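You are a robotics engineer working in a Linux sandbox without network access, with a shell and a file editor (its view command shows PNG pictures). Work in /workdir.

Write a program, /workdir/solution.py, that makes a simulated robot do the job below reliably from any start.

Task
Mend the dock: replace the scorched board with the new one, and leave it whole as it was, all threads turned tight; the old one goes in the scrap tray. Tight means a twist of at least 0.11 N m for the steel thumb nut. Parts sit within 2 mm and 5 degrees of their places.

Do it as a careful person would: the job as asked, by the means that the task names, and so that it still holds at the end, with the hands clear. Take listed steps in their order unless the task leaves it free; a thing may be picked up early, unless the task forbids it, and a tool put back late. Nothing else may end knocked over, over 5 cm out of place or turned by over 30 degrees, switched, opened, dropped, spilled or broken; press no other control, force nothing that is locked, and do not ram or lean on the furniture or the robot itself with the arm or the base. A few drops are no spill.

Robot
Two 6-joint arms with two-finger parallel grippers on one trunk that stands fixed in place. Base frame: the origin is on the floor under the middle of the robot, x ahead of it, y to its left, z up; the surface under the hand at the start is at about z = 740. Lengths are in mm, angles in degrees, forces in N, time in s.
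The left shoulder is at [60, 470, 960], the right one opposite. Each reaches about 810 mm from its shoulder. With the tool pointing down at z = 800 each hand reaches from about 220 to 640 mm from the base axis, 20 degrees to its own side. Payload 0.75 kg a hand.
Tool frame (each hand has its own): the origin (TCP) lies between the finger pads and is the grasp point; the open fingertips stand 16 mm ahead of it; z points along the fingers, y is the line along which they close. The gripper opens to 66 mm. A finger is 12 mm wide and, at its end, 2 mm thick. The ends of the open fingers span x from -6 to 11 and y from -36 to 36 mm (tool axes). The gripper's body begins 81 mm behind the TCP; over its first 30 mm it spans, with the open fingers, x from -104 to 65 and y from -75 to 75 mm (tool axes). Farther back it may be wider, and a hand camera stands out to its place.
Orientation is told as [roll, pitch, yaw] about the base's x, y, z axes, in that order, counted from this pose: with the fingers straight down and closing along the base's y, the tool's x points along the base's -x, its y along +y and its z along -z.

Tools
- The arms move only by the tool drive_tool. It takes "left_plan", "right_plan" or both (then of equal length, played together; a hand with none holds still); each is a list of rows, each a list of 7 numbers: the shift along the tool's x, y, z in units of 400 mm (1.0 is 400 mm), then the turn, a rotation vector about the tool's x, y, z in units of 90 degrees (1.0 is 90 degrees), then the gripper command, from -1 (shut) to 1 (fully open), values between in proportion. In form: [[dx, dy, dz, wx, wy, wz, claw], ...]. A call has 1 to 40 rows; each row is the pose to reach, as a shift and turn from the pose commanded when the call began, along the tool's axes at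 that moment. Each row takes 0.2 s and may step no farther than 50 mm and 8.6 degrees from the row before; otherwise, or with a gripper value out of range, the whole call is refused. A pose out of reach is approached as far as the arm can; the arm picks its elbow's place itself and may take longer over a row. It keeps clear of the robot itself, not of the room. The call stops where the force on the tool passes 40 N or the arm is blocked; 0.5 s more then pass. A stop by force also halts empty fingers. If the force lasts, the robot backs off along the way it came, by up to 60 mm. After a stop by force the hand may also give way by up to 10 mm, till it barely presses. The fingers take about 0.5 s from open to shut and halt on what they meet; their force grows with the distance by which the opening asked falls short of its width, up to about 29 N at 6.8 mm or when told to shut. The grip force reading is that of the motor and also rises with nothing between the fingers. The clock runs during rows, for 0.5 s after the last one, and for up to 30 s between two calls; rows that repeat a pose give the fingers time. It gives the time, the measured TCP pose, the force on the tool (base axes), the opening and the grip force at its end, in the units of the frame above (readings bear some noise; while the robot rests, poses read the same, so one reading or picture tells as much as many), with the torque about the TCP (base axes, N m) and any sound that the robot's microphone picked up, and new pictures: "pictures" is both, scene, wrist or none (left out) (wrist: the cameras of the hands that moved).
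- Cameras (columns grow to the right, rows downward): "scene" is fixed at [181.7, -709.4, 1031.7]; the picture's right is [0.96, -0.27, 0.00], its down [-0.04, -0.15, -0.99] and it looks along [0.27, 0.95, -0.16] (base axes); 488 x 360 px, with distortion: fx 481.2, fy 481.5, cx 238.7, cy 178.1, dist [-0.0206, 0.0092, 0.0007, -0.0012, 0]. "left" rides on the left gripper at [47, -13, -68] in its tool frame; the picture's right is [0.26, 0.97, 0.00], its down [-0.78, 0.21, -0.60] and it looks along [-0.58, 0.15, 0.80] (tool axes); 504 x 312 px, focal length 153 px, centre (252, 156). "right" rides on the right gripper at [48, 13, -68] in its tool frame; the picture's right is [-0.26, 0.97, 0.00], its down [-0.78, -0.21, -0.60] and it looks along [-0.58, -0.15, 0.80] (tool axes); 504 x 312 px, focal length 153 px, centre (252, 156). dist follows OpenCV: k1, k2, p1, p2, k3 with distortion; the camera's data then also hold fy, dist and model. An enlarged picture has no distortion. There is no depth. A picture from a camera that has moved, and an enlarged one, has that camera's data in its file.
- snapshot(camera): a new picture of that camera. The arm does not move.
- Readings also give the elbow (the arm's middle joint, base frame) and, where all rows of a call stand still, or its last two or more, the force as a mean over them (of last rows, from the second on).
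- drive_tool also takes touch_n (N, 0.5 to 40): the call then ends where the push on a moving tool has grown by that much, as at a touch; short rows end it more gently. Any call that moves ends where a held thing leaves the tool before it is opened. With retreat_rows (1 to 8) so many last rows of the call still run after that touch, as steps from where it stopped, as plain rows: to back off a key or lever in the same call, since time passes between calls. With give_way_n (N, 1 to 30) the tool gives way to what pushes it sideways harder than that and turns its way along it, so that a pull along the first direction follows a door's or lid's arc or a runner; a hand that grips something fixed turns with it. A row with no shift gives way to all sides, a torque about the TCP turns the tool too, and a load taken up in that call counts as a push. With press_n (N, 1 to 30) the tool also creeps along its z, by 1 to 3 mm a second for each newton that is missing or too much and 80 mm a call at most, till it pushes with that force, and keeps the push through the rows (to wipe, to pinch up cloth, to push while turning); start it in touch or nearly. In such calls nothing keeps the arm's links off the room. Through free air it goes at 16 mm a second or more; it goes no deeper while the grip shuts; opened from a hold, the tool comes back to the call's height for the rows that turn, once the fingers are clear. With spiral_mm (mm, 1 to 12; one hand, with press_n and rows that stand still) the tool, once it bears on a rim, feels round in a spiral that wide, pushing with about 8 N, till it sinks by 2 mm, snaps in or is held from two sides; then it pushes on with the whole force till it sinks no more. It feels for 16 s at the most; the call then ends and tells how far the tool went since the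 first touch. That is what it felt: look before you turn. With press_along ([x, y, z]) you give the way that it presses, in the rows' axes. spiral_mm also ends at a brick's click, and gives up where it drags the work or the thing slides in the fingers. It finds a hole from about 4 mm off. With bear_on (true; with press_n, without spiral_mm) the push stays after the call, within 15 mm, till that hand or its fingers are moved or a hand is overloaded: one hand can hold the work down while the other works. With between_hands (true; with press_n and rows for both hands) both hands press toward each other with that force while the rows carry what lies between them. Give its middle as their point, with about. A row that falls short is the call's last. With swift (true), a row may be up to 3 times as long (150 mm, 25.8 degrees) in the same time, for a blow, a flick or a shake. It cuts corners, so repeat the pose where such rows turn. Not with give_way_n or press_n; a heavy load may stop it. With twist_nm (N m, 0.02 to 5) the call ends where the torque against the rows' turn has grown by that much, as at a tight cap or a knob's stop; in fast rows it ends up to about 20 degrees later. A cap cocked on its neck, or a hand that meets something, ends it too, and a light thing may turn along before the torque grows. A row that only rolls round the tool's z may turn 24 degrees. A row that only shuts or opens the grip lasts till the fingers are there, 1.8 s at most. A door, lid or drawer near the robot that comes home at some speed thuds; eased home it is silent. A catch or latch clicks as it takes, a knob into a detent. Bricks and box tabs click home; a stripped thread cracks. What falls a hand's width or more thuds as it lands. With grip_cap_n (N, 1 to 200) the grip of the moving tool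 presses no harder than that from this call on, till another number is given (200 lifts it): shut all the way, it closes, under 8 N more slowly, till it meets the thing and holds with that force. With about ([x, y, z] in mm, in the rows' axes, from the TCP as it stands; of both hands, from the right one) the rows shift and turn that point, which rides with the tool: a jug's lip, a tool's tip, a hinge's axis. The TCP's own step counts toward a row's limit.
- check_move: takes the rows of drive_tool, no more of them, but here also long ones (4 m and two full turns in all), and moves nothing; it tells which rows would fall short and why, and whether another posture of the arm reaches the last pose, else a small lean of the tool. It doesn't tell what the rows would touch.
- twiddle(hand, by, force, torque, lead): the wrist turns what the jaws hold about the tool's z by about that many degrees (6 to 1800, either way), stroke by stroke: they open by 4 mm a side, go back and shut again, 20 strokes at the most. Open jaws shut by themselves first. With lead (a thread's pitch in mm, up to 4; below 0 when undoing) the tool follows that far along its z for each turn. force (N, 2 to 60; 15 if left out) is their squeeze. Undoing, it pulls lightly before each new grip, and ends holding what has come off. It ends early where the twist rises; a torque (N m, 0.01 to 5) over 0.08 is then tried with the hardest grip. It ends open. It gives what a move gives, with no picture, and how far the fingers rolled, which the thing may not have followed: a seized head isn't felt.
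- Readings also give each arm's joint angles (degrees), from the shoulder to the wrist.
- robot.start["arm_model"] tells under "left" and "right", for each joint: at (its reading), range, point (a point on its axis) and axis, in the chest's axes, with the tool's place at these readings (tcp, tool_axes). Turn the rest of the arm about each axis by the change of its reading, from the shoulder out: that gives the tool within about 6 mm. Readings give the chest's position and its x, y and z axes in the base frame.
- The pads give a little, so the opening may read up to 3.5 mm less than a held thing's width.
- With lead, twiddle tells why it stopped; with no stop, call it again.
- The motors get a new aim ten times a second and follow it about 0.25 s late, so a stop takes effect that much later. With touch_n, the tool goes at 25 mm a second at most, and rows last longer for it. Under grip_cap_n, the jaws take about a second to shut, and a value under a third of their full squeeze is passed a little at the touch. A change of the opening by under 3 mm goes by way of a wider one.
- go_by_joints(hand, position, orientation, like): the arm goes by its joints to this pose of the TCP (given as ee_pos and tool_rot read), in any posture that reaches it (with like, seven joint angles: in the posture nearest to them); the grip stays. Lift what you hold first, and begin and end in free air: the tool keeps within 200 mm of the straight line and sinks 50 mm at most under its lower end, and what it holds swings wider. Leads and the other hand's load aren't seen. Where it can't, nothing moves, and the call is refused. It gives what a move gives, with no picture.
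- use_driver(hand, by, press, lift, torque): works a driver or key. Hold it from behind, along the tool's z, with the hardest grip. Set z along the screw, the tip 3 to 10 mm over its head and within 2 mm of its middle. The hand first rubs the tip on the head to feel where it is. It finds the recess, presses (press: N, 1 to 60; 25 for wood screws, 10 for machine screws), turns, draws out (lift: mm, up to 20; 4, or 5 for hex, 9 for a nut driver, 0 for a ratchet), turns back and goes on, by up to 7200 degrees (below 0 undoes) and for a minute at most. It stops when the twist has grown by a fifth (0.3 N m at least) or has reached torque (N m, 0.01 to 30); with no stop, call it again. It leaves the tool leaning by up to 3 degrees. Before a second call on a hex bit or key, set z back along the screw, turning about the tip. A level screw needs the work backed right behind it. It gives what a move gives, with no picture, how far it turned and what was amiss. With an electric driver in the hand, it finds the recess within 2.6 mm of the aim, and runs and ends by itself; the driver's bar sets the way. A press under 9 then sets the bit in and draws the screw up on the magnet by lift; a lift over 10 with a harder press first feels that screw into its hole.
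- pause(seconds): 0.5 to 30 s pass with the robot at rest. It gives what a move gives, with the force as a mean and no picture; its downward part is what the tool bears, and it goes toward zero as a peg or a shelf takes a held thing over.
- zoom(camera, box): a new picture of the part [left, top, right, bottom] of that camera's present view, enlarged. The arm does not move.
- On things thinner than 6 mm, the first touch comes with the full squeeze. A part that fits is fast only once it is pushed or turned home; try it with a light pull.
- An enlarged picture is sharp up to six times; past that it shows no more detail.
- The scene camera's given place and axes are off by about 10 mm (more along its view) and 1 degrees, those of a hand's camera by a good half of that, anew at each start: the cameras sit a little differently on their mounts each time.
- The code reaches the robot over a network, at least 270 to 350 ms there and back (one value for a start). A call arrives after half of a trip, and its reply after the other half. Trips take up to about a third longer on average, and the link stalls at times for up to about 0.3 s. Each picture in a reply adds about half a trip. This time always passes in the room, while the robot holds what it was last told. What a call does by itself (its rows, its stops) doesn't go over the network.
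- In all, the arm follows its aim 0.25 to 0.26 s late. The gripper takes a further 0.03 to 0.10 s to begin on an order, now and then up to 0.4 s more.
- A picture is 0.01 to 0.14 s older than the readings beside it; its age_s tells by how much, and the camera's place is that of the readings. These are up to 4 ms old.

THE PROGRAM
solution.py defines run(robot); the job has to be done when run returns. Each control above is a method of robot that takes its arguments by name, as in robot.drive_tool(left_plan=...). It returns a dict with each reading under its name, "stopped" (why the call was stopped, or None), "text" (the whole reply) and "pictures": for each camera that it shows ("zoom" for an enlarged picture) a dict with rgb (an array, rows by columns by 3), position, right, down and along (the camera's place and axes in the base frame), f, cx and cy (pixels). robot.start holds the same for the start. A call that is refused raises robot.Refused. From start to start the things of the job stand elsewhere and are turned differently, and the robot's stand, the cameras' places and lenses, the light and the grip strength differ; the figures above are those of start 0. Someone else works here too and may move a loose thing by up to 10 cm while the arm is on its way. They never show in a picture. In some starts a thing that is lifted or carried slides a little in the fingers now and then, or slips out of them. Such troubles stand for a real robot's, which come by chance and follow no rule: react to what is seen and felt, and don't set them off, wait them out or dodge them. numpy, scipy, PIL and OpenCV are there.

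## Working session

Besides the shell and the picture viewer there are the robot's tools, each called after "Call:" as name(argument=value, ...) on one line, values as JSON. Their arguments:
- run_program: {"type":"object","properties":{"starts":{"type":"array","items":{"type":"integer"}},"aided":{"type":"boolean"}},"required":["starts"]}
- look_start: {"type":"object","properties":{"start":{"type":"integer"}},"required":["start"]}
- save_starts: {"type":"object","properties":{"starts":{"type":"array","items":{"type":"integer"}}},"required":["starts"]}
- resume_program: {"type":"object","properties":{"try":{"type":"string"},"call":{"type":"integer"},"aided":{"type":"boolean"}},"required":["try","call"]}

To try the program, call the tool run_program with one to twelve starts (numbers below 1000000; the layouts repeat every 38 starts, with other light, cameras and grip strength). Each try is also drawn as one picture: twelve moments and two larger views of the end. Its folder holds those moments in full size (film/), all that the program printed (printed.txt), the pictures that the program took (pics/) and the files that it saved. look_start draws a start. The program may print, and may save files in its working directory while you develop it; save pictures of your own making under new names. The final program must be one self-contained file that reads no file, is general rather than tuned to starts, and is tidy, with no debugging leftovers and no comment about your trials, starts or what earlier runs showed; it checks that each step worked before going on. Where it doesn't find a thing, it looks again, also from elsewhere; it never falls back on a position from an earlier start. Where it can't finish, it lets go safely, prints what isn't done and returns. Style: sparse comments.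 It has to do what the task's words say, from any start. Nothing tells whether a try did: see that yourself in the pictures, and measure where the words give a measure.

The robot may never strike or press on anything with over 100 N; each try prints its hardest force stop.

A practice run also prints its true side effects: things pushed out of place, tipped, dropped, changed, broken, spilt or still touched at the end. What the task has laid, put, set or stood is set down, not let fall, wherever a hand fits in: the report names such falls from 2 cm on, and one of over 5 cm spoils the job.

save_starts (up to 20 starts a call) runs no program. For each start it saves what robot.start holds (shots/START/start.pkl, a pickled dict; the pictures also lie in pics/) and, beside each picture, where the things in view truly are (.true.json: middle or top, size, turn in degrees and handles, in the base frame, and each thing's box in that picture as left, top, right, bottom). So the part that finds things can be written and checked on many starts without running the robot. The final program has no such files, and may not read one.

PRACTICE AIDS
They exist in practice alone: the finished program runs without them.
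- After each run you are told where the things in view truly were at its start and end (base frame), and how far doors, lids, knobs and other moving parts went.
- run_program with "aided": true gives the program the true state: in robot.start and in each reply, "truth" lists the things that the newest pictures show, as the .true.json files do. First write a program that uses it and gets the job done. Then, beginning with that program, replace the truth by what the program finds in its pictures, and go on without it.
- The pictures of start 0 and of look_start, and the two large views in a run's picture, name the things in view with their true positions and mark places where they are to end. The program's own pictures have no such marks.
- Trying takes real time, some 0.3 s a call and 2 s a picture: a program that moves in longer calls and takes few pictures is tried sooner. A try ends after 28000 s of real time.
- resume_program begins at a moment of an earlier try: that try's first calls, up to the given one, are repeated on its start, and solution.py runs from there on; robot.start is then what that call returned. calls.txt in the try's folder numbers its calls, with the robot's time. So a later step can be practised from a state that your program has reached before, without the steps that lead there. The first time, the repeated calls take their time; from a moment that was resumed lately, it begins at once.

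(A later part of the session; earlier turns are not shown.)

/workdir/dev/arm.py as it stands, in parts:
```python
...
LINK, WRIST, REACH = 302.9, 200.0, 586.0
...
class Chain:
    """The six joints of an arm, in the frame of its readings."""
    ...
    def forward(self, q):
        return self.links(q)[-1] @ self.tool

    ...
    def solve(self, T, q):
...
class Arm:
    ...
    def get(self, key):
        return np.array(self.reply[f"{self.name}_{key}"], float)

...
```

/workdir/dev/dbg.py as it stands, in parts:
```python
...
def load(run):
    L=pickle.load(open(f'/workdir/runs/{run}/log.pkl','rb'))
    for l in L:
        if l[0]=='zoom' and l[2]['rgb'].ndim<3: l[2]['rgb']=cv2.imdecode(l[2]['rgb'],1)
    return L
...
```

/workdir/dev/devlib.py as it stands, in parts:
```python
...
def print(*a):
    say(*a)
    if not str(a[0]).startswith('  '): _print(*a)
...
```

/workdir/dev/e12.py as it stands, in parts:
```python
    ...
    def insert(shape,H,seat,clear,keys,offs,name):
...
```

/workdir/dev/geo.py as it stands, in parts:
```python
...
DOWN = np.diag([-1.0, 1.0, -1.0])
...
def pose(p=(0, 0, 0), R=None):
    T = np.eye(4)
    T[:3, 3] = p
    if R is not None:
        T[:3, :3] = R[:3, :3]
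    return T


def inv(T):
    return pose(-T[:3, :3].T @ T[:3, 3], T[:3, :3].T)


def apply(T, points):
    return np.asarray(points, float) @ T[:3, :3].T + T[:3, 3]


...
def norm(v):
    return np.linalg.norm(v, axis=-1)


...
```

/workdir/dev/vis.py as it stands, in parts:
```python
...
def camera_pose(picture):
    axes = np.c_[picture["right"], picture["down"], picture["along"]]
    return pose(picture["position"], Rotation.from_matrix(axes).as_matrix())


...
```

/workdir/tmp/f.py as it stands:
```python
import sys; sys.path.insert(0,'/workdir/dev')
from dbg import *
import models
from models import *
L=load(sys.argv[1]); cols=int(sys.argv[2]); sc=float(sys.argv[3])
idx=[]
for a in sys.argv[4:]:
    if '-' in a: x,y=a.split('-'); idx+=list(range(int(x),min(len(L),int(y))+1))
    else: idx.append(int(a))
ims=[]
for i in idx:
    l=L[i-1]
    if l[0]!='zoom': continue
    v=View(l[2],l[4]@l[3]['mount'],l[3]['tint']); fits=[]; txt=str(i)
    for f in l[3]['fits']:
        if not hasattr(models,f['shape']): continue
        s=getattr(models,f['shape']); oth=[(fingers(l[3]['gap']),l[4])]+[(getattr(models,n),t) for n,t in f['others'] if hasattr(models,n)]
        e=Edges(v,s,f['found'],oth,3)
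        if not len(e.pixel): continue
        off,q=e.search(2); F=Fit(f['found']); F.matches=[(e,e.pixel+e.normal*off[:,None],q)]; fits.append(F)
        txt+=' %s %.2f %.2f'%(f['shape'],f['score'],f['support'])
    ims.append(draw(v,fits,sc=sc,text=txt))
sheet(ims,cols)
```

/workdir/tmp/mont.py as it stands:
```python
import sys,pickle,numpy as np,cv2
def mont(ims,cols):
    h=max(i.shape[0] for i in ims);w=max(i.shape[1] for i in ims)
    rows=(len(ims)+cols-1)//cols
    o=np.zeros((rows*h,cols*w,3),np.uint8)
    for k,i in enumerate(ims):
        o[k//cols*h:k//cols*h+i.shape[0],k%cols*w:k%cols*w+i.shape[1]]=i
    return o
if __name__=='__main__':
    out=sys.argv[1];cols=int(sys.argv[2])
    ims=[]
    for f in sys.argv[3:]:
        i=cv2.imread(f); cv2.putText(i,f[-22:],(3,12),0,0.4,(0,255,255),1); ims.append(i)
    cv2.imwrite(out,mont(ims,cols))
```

View /workdir/start0/pics/000_right.png

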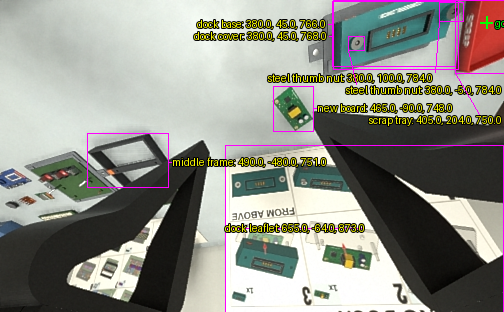

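```bash
cd /workdir; cat dev/e6.py dev/e10.py dev/e11.py dev/e14.py dev/e15.py | cut -c1-220
```

```text
from devlib import *  #DEV
def job(robot):
    a,b,save,_=arms(robot)
    D=flat(380,145,752,-90)
    b.jump(pose((280,-400,980),DOWN))
    a.jump(pose((D[0,3]-30,D[1,3]-120,850),rot(-50*Z)@DOWN))
    a.calibrate()
    def look(shape=COVER,doubt=3,r=.3,least=.75):
        G=inv(a.T)@D
        v=a.shoot(apply(G,shape.points),doubt+3)
        F=locate(v,shape,G,a.hand(),doubt,(doubt*2,)*3+(r,)*3)
        print('look',F.score,F.count,(a.T@F.T-D)[:3,3],rotvec(a.T@F.T@inv(D)))
        if F.score<least: print('BAD LOOK'); return False
        a.correct(D@inv(F.T)); return True
    a.move(pose(D[:3,3]+(0,0,110),DOWN)); assert look(CLOSED_DOCK,25,6)
    shapes=[CLOSED_DOCK,Shape(cover_solids()+nut_solids(STUDS[0],COVER_TOP))]
    for shape,(i,lean,caps,spot) in zip(shapes,((1,0,[200,8,8,5,5,3,2,8,8],(310,270)),(0,9,[8,8,5,5,3,3,2,5,5],(350,280)))):
        N=D@pose((STUDS[i],0,COVER_TOP))
        def nut(fix=False):
            g=inv(a.T)@N
            v=a.shoot(apply(g,NUT.points),10)
            F=locate(v,NUT,g,a.hand()+[(COVER,inv(a.T)@D)],2,(3,3,.3,.1,.1,.1))
            t=min(truth('nut'),key=lambda t:norm(t['centre']-N[:3,3]))
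            print('nut %.2f'%F.score,(a.T@F.T)[:3,3], F.T[:3,3],t['centre'],t['yaw'],t['tilt'],t['foot_top_z'],[(t['centre'],t['yaw']) for t in truth('base')])
            if fix:
                assert F.score>.6
                a.offset[:2]-=(a.T@F.T-N)[:2,3]
            return t
        def trim():
            e=a.error(); e[:2]*=norm(e[:2])>1.2; e[2]*=abs(e[2])>1.6
            a.lag=a.lag+.6*e; a.way[1]=0
        u=unit((N[:3,3]-a.shoulder)*(1,1,0)); az=np.degrees(np.arctan2(u[1],u[0]))
        R=rot(az*Z)@rot(-lean*Y)@DOWN
        G=pose(N[:3,3]+6.7*Z,R)@pose((0,0,-TIP))
        a.lag*=0
        a.move(shifted(G,60*Z),opening=21); a.move(shifted(G,40*Z),step=8); look(shape,5,.5)
        a.move(shifted(G,20*Z),step=4); a.trim(1)
        a.move(shifted(G,9*Z),step=3); nut(True); a.trim()
        a.move(G,step=3); trim(); nut()
        def stroke(q7,op,**kw):
            q=a.chain.solve(a.as_read(shifted(G,a.lag)),a.wanted); q0=q[5]; q[5]=a.wanted[5]; e=q.copy(); e[5]=q7
            a.goal=G@pose(R=rot((q0-q7)*Z))
            assert a.play([(a.wanted,op,1),(e,op,1)],**kw)
            assert norm(a.error())<4
        if lean:
            a.follow([(G,0,3)]+[(turned(G,5*k*Z,N[:3,3]),0,3) for k in range(1,6)],grip_cap_n=200); nut()
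        stroke(-168,21); trim()
        for cap in caps:
            stroke(168,0,grip_cap_n=cap); N[2,3]=min(784,N[2,3]+.65); nut()
            stroke(-168,21); trim()
        stroke(0,21); trim()
        save('loose',G=G,N=N)
        G=G@pose((-2.5,0,0)); a.move(G,step=1)
        a.grip(0,grip_cap_n=200); nut()
        a.move(shifted(G,3*Z),step=1); t=nut(); 
        a.move(shifted(G,8*Z),step=2); N[2,3]+=8; nut()
        a.move(shifted(G,25*Z),step=4); N[2,3]+=17; nut()
        a.shoot(apply(inv(a.T)@D,[(STUDS[i],0,27),(STUDS[i],0,60)]),10)
        P=shifted(G,np.r_[spot,740]-np.r_[N[:2,3],784])
        a.move(shifted(P,69*Z),step=15); a.move(shifted(P,12*Z),step=10); a.trim(); a.move(shifted(P,-1*Z),step=3)
        a.grip(26); N=flat(*spot,740); nut()
        a.move(shifted(P,25*Z),step=4); nut()
        a.move(shifted(P,85*Z),step=15); nut()
        save('nut')
    G=pose(D[:3,3]+(0,0,14),rot(-90*Z)@DOWN)@pose((-PAD_X,0,-TIP))
    for p,yaw in (((0,0,100),0),((0,40,70),-90),((0,-40,70),90),((20,55,70),0),((20,-50,70),0)):
        a.move(pose(D[:3,3]+p,rot(yaw*Z)@DOWN),opening=66); look(doubt=4)
        for s in STUDS: a.shoot(apply(inv(a.T)@D,[(s,0,27),(s,0,36)]),10)
    a.move(shifted(G,60*Z)); a.move(shifted(G,40*Z),step=8); look(doubt=4)
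    save('over cover')
    a.move(shifted(G,20*Z),step=4); a.trim(1); a.move(G,step=4); look(doubt=2); a.grip(0); look(doubt=2)
    for h in (10,25,50):
        a.move(shifted(G,h*Z),step=3); a.shoot()
        print([(t['name'],t['centre'],t.get('tilt')) for t in truth('')])
    P=shifted(G,(-20,-170,-12))
    a.move(shifted(P,62*Z),step=15); a.move(shifted(P,12*Z),step=10); a.trim(); a.move(shifted(P,-1*Z),step=3); a.grip(66)
    a.move(shifted(P,80*Z),step=8)
    save('cover')
    corners=ring(-80,80,-45,45,0)
    for p,yaw in (((0,0,100),0),((0,-10,80),-90),((0,10,80),90),((20,0,70),0),((-10,0,70),-180),((0,0,70),-135),((0,0,70),-45),((0,0,70),45)):
        a.move(pose(D[:3,3]+p,rot(yaw*Z)@DOWN)); a.shoot(apply(inv(a.T)@D,corners),3); a.shoot(apply(inv(a.T)@D,corners*.55),3)
        print(truth('scorch'))
    save('seen')
from devlib import *  #DEV
def job(robot):
    a,b,save,ex=arms(robot); a.lag=np.zeros(6)
    W=dict(D=flat(381,145,752,-90))
    def look(shape,T,doubt,others=(),least=.6):
        F=a.see(shape,T,doubt,others); assert F.merit>least
        L=flat(*F.T[:2,3],T[2,3],yaw_of(F.T)); a.correct(L@inv(F.T)@a.T); return L
    def held(shape,H,doubt=(2,2,2,1,3,1)):
        F=a.see(shape,a.T@H,doubt); assert F.merit>.6
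        return inv(a.T)@F.T
    def insert(shape,H,under,seat,clear,keys,offs,name):
        for off in offs:
            G=lambda h:W['D']@seat@pose((*off,h))@inv(H)
            print('--- offset',off)
            a.move(G(clear+22),step=6); a.move(G(clear+11),step=3); a.trim(.6,.6)
            H=held(shape,H); W['D']=look(under,W['D'],(3,3,2,.3,.3,.5),[(shape,a.T@H)])
            a.move(G(clear+6),step=2); a.trim(.6,.6)
            a.move(G(clear+2),step=2)
            W['D']=look(under,W['D'],(1,1,1,.2,.2,.3),[(shape,a.T@H)])
            a.settle(G(clear+2),.5,apply(H,keys))
            a.move(G(clear-1),step=1); a.move(G(clear-3.5),step=1)
            H=held(shape,H); tr(name,'base'); print('height',(inv(W['D']@seat)@a.T@H)[:3,3])
        for h in np.arange(clear-6,-3,-2.5): a.move(G(h),step=1)
        H=held(shape,H); tr(name,'base'); print('height',(inv(W['D']@seat)@a.T@H)[:3,3])
    def pick(shape,T,grasp,op,doubt=(6,6,3,1,1,3)):
        a.lag*=0
        a.move(shifted(T@grasp,85*Z),opening=op); a.move(shifted(T@grasp,45*Z),step=8)
        T=look(shape,T,doubt); G=T@grasp
        a.move(shifted(G,25*Z),step=4); a.trim(.6,.6); a.move(shifted(G,16*Z),step=3); a.settle(a.goal,1.2); a.move(G,step=3); a.settle(G,.8)
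        H=inv(a.T)@T; a.grip(0,grip_cap_n=200)
        a.move(shifted(G,70*Z),step=6)
        return held(shape,H)
    insert(NEW_BOARD,held(NEW_BOARD,ex['H'],(4,4,3,1,2,2)),BASE,pose(5*Z),7.7,[(35,15,0),(-35,15,0)],[(0,2.5),(2,0),(0,-1.4),(0,0)],'new')
    a.grip(30); a.move(shifted(a.goal,45*Z),step=4); W['D']=look(BASE,W['D'],(3,3,2,.3,.3,.5),[(NEW_BOARD,W['D']@pose(5*Z))]); a.see(NEW_BOARD,W['D']@pose(5*Z),(3,3,5,8,8,3)); tr('new','base')
    a.move(shifted(a.goal,25*Z))
    save('board in',D=W['D'])
    H=pick(COVER,flat(361,-24,740,-91),pose((0,0,14),DOWN)@pose((-PAD_X,0,-TIP)),66)
    a.move(W['D']@pose(58*Z)@inv(H),step=15); a.move(W['D']@pose(44*Z)@inv(H),step=4); W['D']=look(BASE,W['D'],(4,4,3,.3,.3,.5),[(COVER,a.T@H)],0)
    save('cover held',D=W['D'],H=H)
    for h in (30,20,15):
        a.move(W['D']@pose(h*Z)@inv(H),step=3); a.shoot(); a.see(BASE,W['D'],(4,4,3,.3,.3,.5),[(COVER,a.T@H)]); tr('cover','base')
from devlib import *  #DEV
def job(robot):
    a,b,save,ex=arms(robot)
    W=dict(D=ex['D'])
    def look(shape,T,doubt,others=(),least=.6):
        F=a.see(shape,T,doubt,others); assert F.merit>least
        L=flat(*F.T[:2,3],T[2,3],yaw_of(F.T)); a.correct(L@inv(F.T)@a.T); return L
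    def held(shape,H,doubt=(2,2,2,1,3,1)):
        F=a.see(shape,a.T@H,doubt); assert F.merit>.5
        return inv(a.T)@F.T
    def insert(shape,H,seat,clear,keys,offs,name):
        for off in offs:
            G=lambda h:seat@pose((*off,h))@inv(H)
            print('--- offset',off)
            a.move(G(clear+20),step=6); a.move(G(clear+9),step=3); a.trim(.5,.5)
            H=held(shape,H)
            a.move(G(clear+2.5),step=2)
            a.settle(G(clear+2.5),.5,apply(H,keys))
            for h in np.arange(clear-1,-6,-2.):
                a.move(G(h),step=1); z=(inv(seat)@a.T@H)[2,3]
                if a.get('contact_force')[2]>5 or z<.3: break
            H=held(shape,H); tr(name,'base'); print('height',(inv(seat)@a.T@H)[:3,3])
    def pick(shape,T,grasp,op,doubt=(6,6,3,1,1,3)):
        a.lag*=0
        a.move(shifted(T@grasp,85*Z),opening=op); a.move(shifted(T@grasp,45*Z),step=8)
        T=look(shape,T,doubt); G=T@grasp
        a.move(shifted(G,25*Z),step=4); a.trim(.5,.5); a.move(shifted(G,16*Z),step=3); a.settle(a.goal,1.5); a.move(G,step=3); a.settle(G,1)
        H=inv(a.T)@T; a.grip(0,grip_cap_n=200)
        a.move(shifted(G,70*Z),step=6)
        return held(shape,H)
    grasp=pose((0,0,14),DOWN)@pose((-PAD_X,0,-TIP))
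    a.move(W['D']@pose(30*Z)@grasp,66,step=4)
    W['D']=look(BASE,W['D'],(3,3,2,.3,.3,.5),[(NEW_BOARD,W['D']@pose(5*Z))]); frame=(a.offset,a.skew)
    a.move(shifted(a.goal,30*Z))
    H=pick(COVER,flat(361,-24,740,-91),grasp,66); a.offset,a.skew=frame; a.lag*=0
    a.move(W['D']@pose(58*Z)@inv(H),step=15); a.move(W['D']@pose(42*Z)@inv(H),step=4); a.settle(a.goal,2)
    insert(COVER,H,W['D'],12.3,[(x,0,27) for x in STUDS],[(0,2.6),(1.8,0),(0,-1.5),(0,0)],'cover')
    a.grip(66); a.move(shifted(a.goal,70*Z),step=5)
    W['D']=look(FITTED_COVER,W['D'],(3,3,2,.5,.5,1))
    save('cover on',D=W['D'])
    grasp=pose((0,0,2.5),DOWN)@pose((-1.5,0,-TIP))
    H=pick(NUT,flat(312,268,740,-40),grasp,26,(5,5,3,.2,.2,.01)); a.lag*=0
    S=W['D']@flat(STUDS[1],0,32,50)
    a.move(S@pose(45*Z)@inv(H),step=15); a.move(S@pose(28*Z)@inv(H),step=4)
    W['D']=look(FITTED_COVER,W['D'],(3,3,2,.5,.5,1),[(NUT,a.T@H)])
    F=a.see(STUD,W['D']@flat(STUDS[1],0,0),(1,1,.1,.01,.01,.01),[(NUT,a.T@H),(COVER,W['D'])])
    S=F.T@flat(0,0,32,50)
    insert(NUT,H,S,4.3,[(0,0,0)],[(0,2),(1.5,0),(0,-1.2),(0,0)],'nut')
    a.grip(21); a.see(NUT,S,(2,2,3,3,3,.01),[(COVER,W['D'])]); tr('nut')
    save('nut placed',D=W['D'],S=S)
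    G=S@pose((0,0,1.7),DOWN)@pose((0,0,-TIP)); a.move(G); a.settle(G,1.2)
    def stroke(q7,op,wait,**kw):
        q=a.wanted.copy(); a.goal=a.goal@pose(R=rot((q[5]-q7)*Z)); q[5]=q7; a.way[1]=0
        a.play([(a.wanted,op,wait),(q,op,1)],**kw)
    for k in range(9):
        stroke(168,21,1); a.settle(a.goal,1.5)
        stroke(-168,0,2,grip_cap_n=5); a.see(NUT,S@pose(-.6*k*Z),(2,2,3,1,1,.01),[(COVER,W['D'])]); tr('nut','base')
    save('run down',D=W['D'],S=S)
from devlib import *  #DEV
def job(robot):
    a,b,save,ex=arms(robot)
    D,S=ex['D'],ex['S']
    G=S@pose((0,0,1.7),DOWN)@pose((0,0,-TIP))
    def t(): print('     TRUE',[(*t['centre'],t['yaw'],t['tilt']) for t in truth('nut')[:1]+truth('base')])
    def stroke(q7,op,wait,rate=23,**kw):
        q=a.chain.solve(a.as_read(G),a.wanted); q0=q[5]; q[5]=a.wanted[5]; e=q.copy(); e[5]=q7
        a.goal=G@pose(R=rot((q0-q7)*Z)); a.way[1]=0
        try: a.play([(q,op,wait),(e,op,max(1,abs(q7-q[5])/rate))][wait==0:],**kw)
        except Failure: return True
    stroke(-168,0,2,grip_cap_n=8,twist_nm=.02); t()
    a.call('drive_tool',left_plan=[[0,0,0,0,0,0,21/33-1]]*3); a.opening=21
    a.call('drive_tool',left_plan=[[0,0,-k*2/400,0,0,0,21/33-1] for k in range(1,11)])
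    a.call('drive_tool',left_plan=[[0,0,k*1/400,0,0,0,21/33-1] for k in range(1,11)])
    a.jump(shifted(G,40*Z)); a.move(shifted(G,20*Z),step=4); a.move(shifted(G,9*Z),step=3); a.settle(a.goal,1.2); a.move(G,step=2); a.settle(G,1.2)
    a.see(NUT,S@pose(-5*Z),(2,2,3,1,1,.01),[(COVER,D)]); t()
    save('seated',D=D,S=S)
    a.grip(0,grip_cap_n=200); t()
    q0=a.wanted[5]
    for d in list(range(1,21))+list(range(22,42,2)):
        if stroke(q0-d,0,0): break
        t()
        if norm(a.error())>3: break
    a.grip(21); print(truth('nut'))
from devlib import *  #DEV
def job(robot):
    a,b,save,ex=arms(robot)
    D,S=ex['D'],ex['S']
    G=S@pose((0,0,1.2),DOWN)@pose((0,0,-TIP))
    def t(): print('     TRUE',[(*t['centre'],t['yaw'],t['tilt']) for t in truth('nut')[:1]+truth('base')])
    def stroke(q7,op,wait,rate=23,**kw):
        q=a.chain.solve(a.as_read(G),a.wanted); q0=q[5]; q[5]=a.wanted[5]; e=q.copy(); e[5]=q7
        a.goal=G@pose(R=rot((q0-q7)*Z)); a.way[1]=0
        try: a.play([(q,op,wait),(e,op,max(1,abs(q7-q[5])/rate))][wait==0:],**kw)
        except Failure: return True
    def raw(deg,op,rate,**kw):
        n=int(np.ceil(abs(deg)/rate))
        a.call('drive_tool',left_plan=[[0,0,0,0,0,0,op/33-1]]*2+[[0,0,0,0,0,deg*k/n/90,op/33-1] for k in range(1,n+1)],**kw); a.opening=op
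    stroke(30,21,1)
    for tw in (.06,.1,.14,.18,.22,.26,.3,.35,.4,.5):
        print('twist',tw)
        raw(60,0,4,twist_nm=tw,grip_cap_n=200); t()
        raw(a.get('joint angles')[6]-30,21,20); t()
        if norm(a.error()[:2])>2.5:
            a.call('drive_tool',left_plan=[[0,0,-k*5/400,0,0,0,21/33-1] for k in range(1,9)])
            a.jump(shifted(G,50*Z)); a.move(shifted(G,20*Z),step=4); a.move(shifted(G,9*Z),step=3); a.settle(a.goal,1.2); a.move(G,step=2); a.settle(G,1.2); stroke(30,21,1)
```

```bash
cd /workdir; cat tmp/r2.py; cat shots/0/pics/*right*.true.json | head -c 2500; ls shots/0/pics; python3 - <<'E'
import pickle
L=pickle.load(open('/workdir/runs/024_start0/log.pkl','rb'))
print(L[4][3]['text'])
print({k:v for k,v in L[6][2].items() if k!='rgb'})
E
```

```text
import sys; sys.path.insert(0,'/workdir/dev')
from dbg import *
from scene import *
for run in ('024_start0','024_start9','024_start22'):
    L=load(run); st=pickle.load(open(glob.glob(f'../runs/{run}/state_*')[0],'rb'))['start']
    for name in ('right','left'):
        R=Rotation.from_euler("xyz", st[name+"_tool_rot"], degrees=True).as_matrix()
        M=inv(pose(st[name+"_ee_pos"], R @ DOWN))@camera_pose(st['pictures'][name])
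        o=[]
        for i,l in enumerate(L):
            if l[0]=='zoom' and l[1]==name and any(f['shape']=='FITTED_COVER' for f in l[3]['fits']):
                T=camera_pose(l[2])@inv(M); o.append((i+1,(T-l[3]['reading'])[:3,3].round(1).tolist(),rotvec(T@inv(l[3]['reading'])).round(1).tolist()))
        print(run,name,*o)
print({k:v for k,v in L[-1][2].items() if k!='rgb'})
{"time_s": 0.0, "things": [{"name": "new board", "centre": [465.0, -90.0, 748.0], "size": [82.0, 42.0, 15.0], "yaw": -156.0, "tilt": 0, "foot_top_z": [740.0, 755.0], "box": [273, 86, 313, 131]}, {"name": "dock cover", "centre": [380.0, 45.0, 768.0], "size": [130.0, 56.0, 33.0], "yaw": -90.0, "tilt": 0, "foot_top_z": [752.0, 785.0], "box": [333, 0, 458, 69]}, {"name": "steel thumb nut", "centre": [380.0, 100.0, 784.0], "size": [15.0, 15.0, 11.0], "yaw": -90.0, "tilt": 0, "foot_top_z": [779.0, 790.0], "box": [439, 2, 463, 21]}, {"name": "steel thumb nut", "centre": [380.0, -5.0, 784.0], "size": [15.0, 15.0, 11.0], "yaw": -90.0, "tilt": 0, "foot_top_z": [779.0, 790.0], "box": [348, 36, 364, 50]}, {"name": "scrap tray", "top": [405.0, 204.0, 744.0], "size": [119.0, 79.0], "yaw": 13.0}, {"name": "scrap tray", "centre": [405.0, 204.0, 750.0], "size": [125.0, 85.0, 20.0], "yaw": 13.0, "tilt": 0, "foot_top_z": [740.0, 760.0], "box": [455, 0, 504, 73]}, {"name": "dock base", "centre": [380.0, 45.0, 766.0], "size": [130.0, 56.0, 43.0], "yaw": -90.0, "tilt": 0, "foot_top_z": [745.0, 788.0], "box": [332, 1, 455, 66]}, {"name": "dock leaflet", "centre": [655.0, -64.0, 873.0], "size": [420.0, 193.0, 265.0], "yaw": -95.0, "tilt": 0, "foot_top_z": [740.0, 1005.0], "box": [225, 145, 503, 312]}, {"name": "middle frame", "centre": [490.0, -480.0, 751.0], "size": [150.0, 128.0, 23.0], "yaw": -92.0, "tilt": 0, "foot_top_z":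 [740.0, 763.0], "box": [87, 133, 168, 187]}]}000_left.json
000_left.png
000_left.true.json
000_right.json
000_right.png
000_right.true.json
000_scene.json
000_scene.png
000_scene.true.json
time: 9.6
left_ee_pos: [279.4, 399.3, 980.1]
left_tool_rot: [0.1, -0.1, -0.3]
left_contact_force: [3.0, -1.7, 0.7]
left_wrist_torque: [-0.02, 0.07, 0.01]
left_finger_gap: 65.9
left_grip_force: 0.0
left_joint angles: [17.9, -22.3, 0.0, 127.8, -0.1, 74.4, 17.7]
left_elbow: [3.9, 487.9, 1260.0]
right_ee_pos: [335.6, -244.3, 858.3]
right_tool_rot: [-0.6, 0.4, 0.1]
right_contact_force: [-2.8, -2.4, 1.5]
right_wrist_torque: [-0.07, 0.11, -0.01]
right_finger_gap: 65.9
right_grip_force: 0.0
right_joint angles: [39.4, 12.0, 0.0, 115.6, -0.2, 53.1, 39.4]
right_elbow: [153.3, -392.9, 1240.8]
right joints allow a turn about the tool's z of: [130.0, -210.0]
chest position: [-0.0, -0.0, 960.0]
chest axes: [[1.0, 0.0, 0.0], [0.0, 1.0, 0.0], [0.0, 0.0, 1.0]]
{'position': array([ 289.3, -229.3,  925.3]), 'right': array([ 0.2613,  0.9652, -0.0089]), 'down': array([ 0.7801, -0.2057,  0.5909]), 'along': array([ 0.5685, -0.1613, -0.8067]), 'f': 483.5, 'cx': 249.8, 'cy': 187.5, 'age_s': 0.036}
```

```bash
cd /workdir/dev; cat > ../tmp/l1.py <<'E'
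import sys; sys.path.insert(0,'/workdir/dev')
from dbg import *
from scene import *
for run in sys.argv[1:]:
    L=pickle.load(open(f'../runs/{run}/log.pkl','rb')); st=pickle.load(open(glob.glob(f'../runs/{run}/state_*')[0],'rb'))['start']
    C={n:Chain(st,n) for n in ('left','right')}; M={}
    for name in C:
        R=Rotation.from_euler("xyz", st[name+"_tool_rot"], degrees=True).as_matrix()
        M[name]=inv(pose(st[name+"_ee_pos"], R @ DOWN))@camera_pose(st['pictures'][name])
    prev={}
    print(run)
    for i,l in enumerate(L):
        if l[0]!='drive_tool': continue
        d=l[6]; c=C[l[1]]; q=c.solve(d['reading'],d['wanted'])
        load=norm((apply(c.forward(q), -WRIST * Z) - c.points[1])[:2])
        later=c.solve(camera_pose(L[i+1][2])@inv(M[l[1]]),q)-q if i+1<len(L) and L[i+1][0]=='zoom' else ''
        print(i+1,l[1][0],'%.0f'%load,'dq',(d['wanted']-prev.get(l[1],d['wanted'])).round(0),'q-cmd',q-d['command'],'later',later)
        prev[l[1]]=d['wanted']
E
python3 ../tmp/l1.py 024_start9 024_start22; grep -n "COVER" ../runs/024_start19/trace.txt | cut -c1-140 | head
```

```text
024_start9
2 l 229 dq [0. 0. 0. 0. 0. 0.] q-cmd [-0.64  0.51  0.1   0.1   0.6  -0.69] later 
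4 r 232 dq [0. 0. 0. 0. 0. 0.] q-cmd [-0.09  1.07 -0.52  0.1   0.66 -0.24] later 
5 r 362 dq [ 22.  35. -13.   0. -21.  22.] q-cmd [ 0.11  0.59  0.15 -0.16  0.48 -0.07] later 
6 r 363 dq [0. 0. 0. 0. 0. 0.] q-cmd [ 0.09  0.89  0.02 -0.16  0.3   0.4 ] later [-0.03 -0.01 -0.1   0.02  0.18 -0.07]
8 r 364 dq [0. 0. 0. 0. 0. 0.] q-cmd [ 0.11  0.91 -0.15 -0.14  0.31  0.41] later [-0.05 -0.04 -0.05  0.    0.18 -0.1 ]
10 r 411 dq [ 17.  -2. -30.   0.  32.  17.] q-cmd [-0.03  1.8   0.8  -0.06 -0.19 -0.21] later [ 0.01 -0.05 -0.06 -0.04  0.19  0.01]
15 r 538 dq [-12.  31. -38.  -0.  -6. -56.] q-cmd [-0.01 -0.24  2.33  0.07 -0.52  0.43] later [-0.03  0.34 -0.76 -0.02  0.14 -0.37]
20 r 533 dq [ -5.   2.  15.  -2. -18.   1.] q-cmd [-0.03 -0.23  1.23  0.27 -0.05 -0.33] later [-0.02 -0.02  0.17 -0.06 -0.07  0.  ]
22 r 537 dq [10.  1. -2.  1.  3. -0.] q-cmd [ 0.29 -0.47  2.18  0.   -0.63  0.32] later [-0.14 -0.   -0.06  0.04  0.18 -0.17]
24 r 540 dq [-5.  1.  1.  0. -3. -0.] q-cmd [-0.04  0.11  0.73 -0.19  0.43  0.3 ] later [ 0.01  0.05 -0.17  0.04  0.15 -0.11]
26 r 401 dq [ 13. -36.  29.   1.  20.  57.] q-cmd [ 0.18  1.61  0.12 -0.16 -0.36 -0.03] later [-0.   -0.19  0.27 -0.    0.02  0.09]
30 r 459 dq [-10.  11. -17. -11.  -3.  -8.] q-cmd [0.16 0.66 0.05 0.19 0.9  0.28] later [-0.01  0.   -0.09 -0.01  0.02 -0.11]
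33 r 224 dq [-30. -41.  60.  10. -10. -31.] q-cmd [ 0.49  1.08 -0.07 -0.53  0.01  0.71] later 
34 l 359 dq [ 22.  35. -13.   0. -21.  22.] q-cmd [ 0.26  0.01  0.98 -0.25  0.29  0.53] later 
35 l 360 dq [0. 0. 0. 0. 0. 0.] q-cmd [ 0.24  0.22  0.85  0.07 -0.26  0.32] later [ 0.06  0.09 -0.06 -0.02  0.01  0.06]
37 l 360 dq [0. 0. 0. 0. 0. 0.] q-cmd [ 0.17  0.32  0.74 -0.04 -0.06  0.42] later [ 0.04  0.07 -0.05 -0.1   0.06  0.05]
39 l 528 dq [ 16.  25. -58.  -2.   5. -35.] q-cmd [-0.05  0.8   0.43  0.07  0.2   0.25] later [ 0.13  0.28 -0.61 -0.19  0.19  0.26]
44 l 541 dq [  4.   7.   4.  -4. -11.   1.] q-cmd [0.17 0.47 0.08 0.23 0.36 0.15] later [ 0.11  0.23 -0.41 -0.17  0.01  0.21]
46 l 538 dq [-10.  -1.   1.  -0.  -2.   0.] q-cmd [-0.23  2.25  0.25  0.15  0.16 -0.21] later [ 0.17  0.18 -0.48 -0.14  0.37  0.24]
48 l 548 dq [ 3.  5. -4.  1.  0. -2.] q-cmd [ 0.13  0.    2.08  0.03 -0.59 -0.11] later [-0.14  0.28 -0.63 -0.02  0.22  0.07]
50 l 416 dq [  6. -37.  26.   2.  40.  54.] q-cmd [-0.    2.03 -0.22 -0.12 -0.52 -0.05] later [ 0.01  0.04 -0.03  0.13  0.3   0.13]
54 l 466 dq [-10.  11. -15. -11.  -7.  -9.] q-cmd [-0.06  0.04  1.56  0.19 -0.11  0.4 ] later [ 0.06  0.27 -0.38 -0.11  0.06  0.09]
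024_start22
2 l 232 dq [0. 0. 0. 0. 0. 0.] q-cmd [-0.33  1.01 -0.62  0.14  0.61 -0.29] later 
4 r 229 dq [0. 0. 0. 0. 0. 0.] q-cmd [0.27 0.42 0.08 0.17 0.27 0.01] later 
5 r 361 dq [ 22.  35. -13.   0. -21.  22.] q-cmd [0.1  0.5  0.5  0.1  0.31 0.15] later 
6 r 362 dq [0. 0. 0. 0. 0. 0.] q-cmd [0.1  0.66 0.35 0.11 0.15 0.14] later [ 0.05  0.01 -0.04 -0.04  0.05  0.07]
8 r 362 dq [0. 0. 0. 0. 0. 0.] q-cmd [ 0.1   0.7   0.32  0.05 -0.07  0.19] later [ 0.04 -0.03 -0.    0.03  0.11  0.01]
10 r 407 dq [ 17.  -2. -30.   0.  32.  17.] q-cmd [ 0.24  1.08  1.68  0.11 -0.59  0.05] later [ 0.02  0.06 -0.24 -0.03  0.21  0.05]
15 r 529 dq [ -7.  28. -33.  -0.  -1. -56.] q-cmd [ 0.23  0.    1.73  0.07 -0.27  0.57] later [ 0.02  0.02 -0.06 -0.07  0.1  -0.18]
21 r 528 dq [ -6.   2.  13.   2. -16.  -1.] q-cmd [-0.05  0.25  0.57 -0.16 -0.31 -0.15] later [ 0.06  0.09  0.04 -0.1  -0.07  0.11]
23 r 526 dq [10. -1.  1. -1. -1.  1.] q-cmd [ 0.12  2.12  0.35  0.24  0.09 -0.17] later [ 0.01 -0.03  0.04 -0.13  0.07  0.07]
25 r 530 dq [-5.  2.  1.  0. -2. -0.] q-cmd [-0.03  0.98 -0.28 -0.23  0.87  0.2 ] later [ 0.02  0.02 -0.02 -0.03  0.08  0.  ]
27 r 406 dq [  7. -32.  20.  -0.  19.  56.] q-cmd [-0.43  1.59 -0.32  0.01 -0.3  -0.7 ] later [ 0.04 -0.06  0.1   0.02  0.14  0.  ]
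29 r 464 dq [ -9.  12. -17. -10.  -5.  -8.] q-cmd [-0.23  0.23  1.12  0.49  0.17 -0.22] later [ 0.03  0.2  -0.3  -0.06  0.05 -0.03]
32 r 231 dq [-30. -43.  59.  10.  -6. -31.] q-cmd [-0.39  0.95 -0.5  -0.28  0.51 -0.41] later 
33 l 361 dq [ 22.  35. -13.   0. -21.  22.] q-cmd [-0.21  0.46  0.64 -0.2   0.4  -0.27] later 
34 l 361 dq [0. 0. 0. 0. 0. 0.] q-cmd [-0.18  0.57  0.56  0.21 -0.03 -0.39] later [-0.03 -0.14  0.15 -0.01 -0.05 -0.05]
36 l 361 dq [0. 0. 0. 0. 0. 0.] q-cmd [-0.18  0.57  0.49 -0.03 -0.19 -0.24] later [-0.04 -0.04  0.03  0.03  0.   -0.1 ]
38 l 504 dq [ 17.  19. -49.  -1.   6. -38.] q-cmd [ 0.21  0.68  0.19 -0.16  0.56  0.73] later [ 0.09 -0.11  0.06 -0.16 -0.06  0.03]
42 l 528 dq [  4.  10.  -0.   0. -11.  -1.] q-cmd [ 0.26  0.26  0.43 -0.19  0.15  0.2 ] later [ 0.15 -0.02  0.16 -0.33 -0.17  0.3 ]
44 l 528 dq [-10.  -0.   0.   0.   0.  -0.] q-cmd [-0.33  0.74  0.7  -0.06 -0.32 -0.12] later [ 0.23 -0.16  0.19 -0.08  0.02  0.1 ]
46 l 541 dq [ 6.  5. -5. -1. -0.  2.] q-cmd [ 0.1  -0.02  1.68  0.44  0.03 -0.72] later [-0.1  -0.13  0.18 -0.28 -0.13  0.23]
48 l 412 dq [  0. -36.  23.   1.  37.  56.] q-cmd [ 0.15  1.65 -0.17 -0.03 -0.49 -0.11] later [-0.02 -0.1   0.22  0.    0.05 -0.01]
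52 l 472 dq [ -9.  12. -16. -11.  -5.  -8.] q-cmd [-0.2   1.11 -0.2   0.46  0.72  0.07] later [-0.04  0.13 -0.31 -0.04  0.03 -0.15]
10:    <12> COVER 0.36 0.34 at (793.0 -167.6 744.5) 91.1 tilt 1.9 moved (15.8 6.3 -7.5) (0.4 1.9 0.6)
11:    <12> COVER 0.41 0.39 at (769.4 -168.3 767.6) -89.0 tilt 1.2 moved (-7.8 5.5 15.6) (0.3 1.2 0.4)
12:    <13> COVER 0.50 0.33 at (799.2 -17.4 757.6) 68.4 tilt 2.3 moved (6.7 1.5 5.6) (2.1 -0.9 3.5)
13:    <13> COVER 0.87 0.70 at (823.9 -15.8 742.8) -106.6 tilt 10.7 moved (31.4 3.1 -9.2) (1.7 -10.6 8.4)
15:    <16> COVER 0.49 0.28 at (752.9 -3.7 764.4) 73.7 tilt 3.6 moved (4.4 -3.6 12.4) (-0.7 3.5 -1.3)
16:    <16> COVER 0.44 0.29 at (749.0 11.7 754.5) -104.8 tilt 5.5 moved (0.5 11.8 2.5) (3.9 3.9 0.1)
17:    <17> COVER 0.46 0.40 at (734.6 -142.6 757.7) 89.3 tilt 5.0 moved (-1.7 2.7 5.7) (0.8 -5.0 0.5)
18:    <17> COVER 0.47 0.47 at (722.4 -148.7 759.8) -92.8 tilt 2.1 moved (-13.8 -3.4 7.8) (-1.5 -1.5 -1.6)
19:    <18> FITTED_COVER 0.20 0.07 at (793.2 -12.1 740.4) -106.3 tilt 5.7 moved (-15.1 6.4 -11.6) (-1.4 -5.5 0.3)
21:    <21> COVER 0.38 0.18 at (752.2 -138.8 761.2) 88.7 tilt 3.5 moved (0.2 -6.7 9.2) (-0.5 -3.5 -0.9)
```

```bash
cd /workdir/dev; python3 ../tmp/f.py 024_start19 2 1 11-14
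```

```text
(no output)
```

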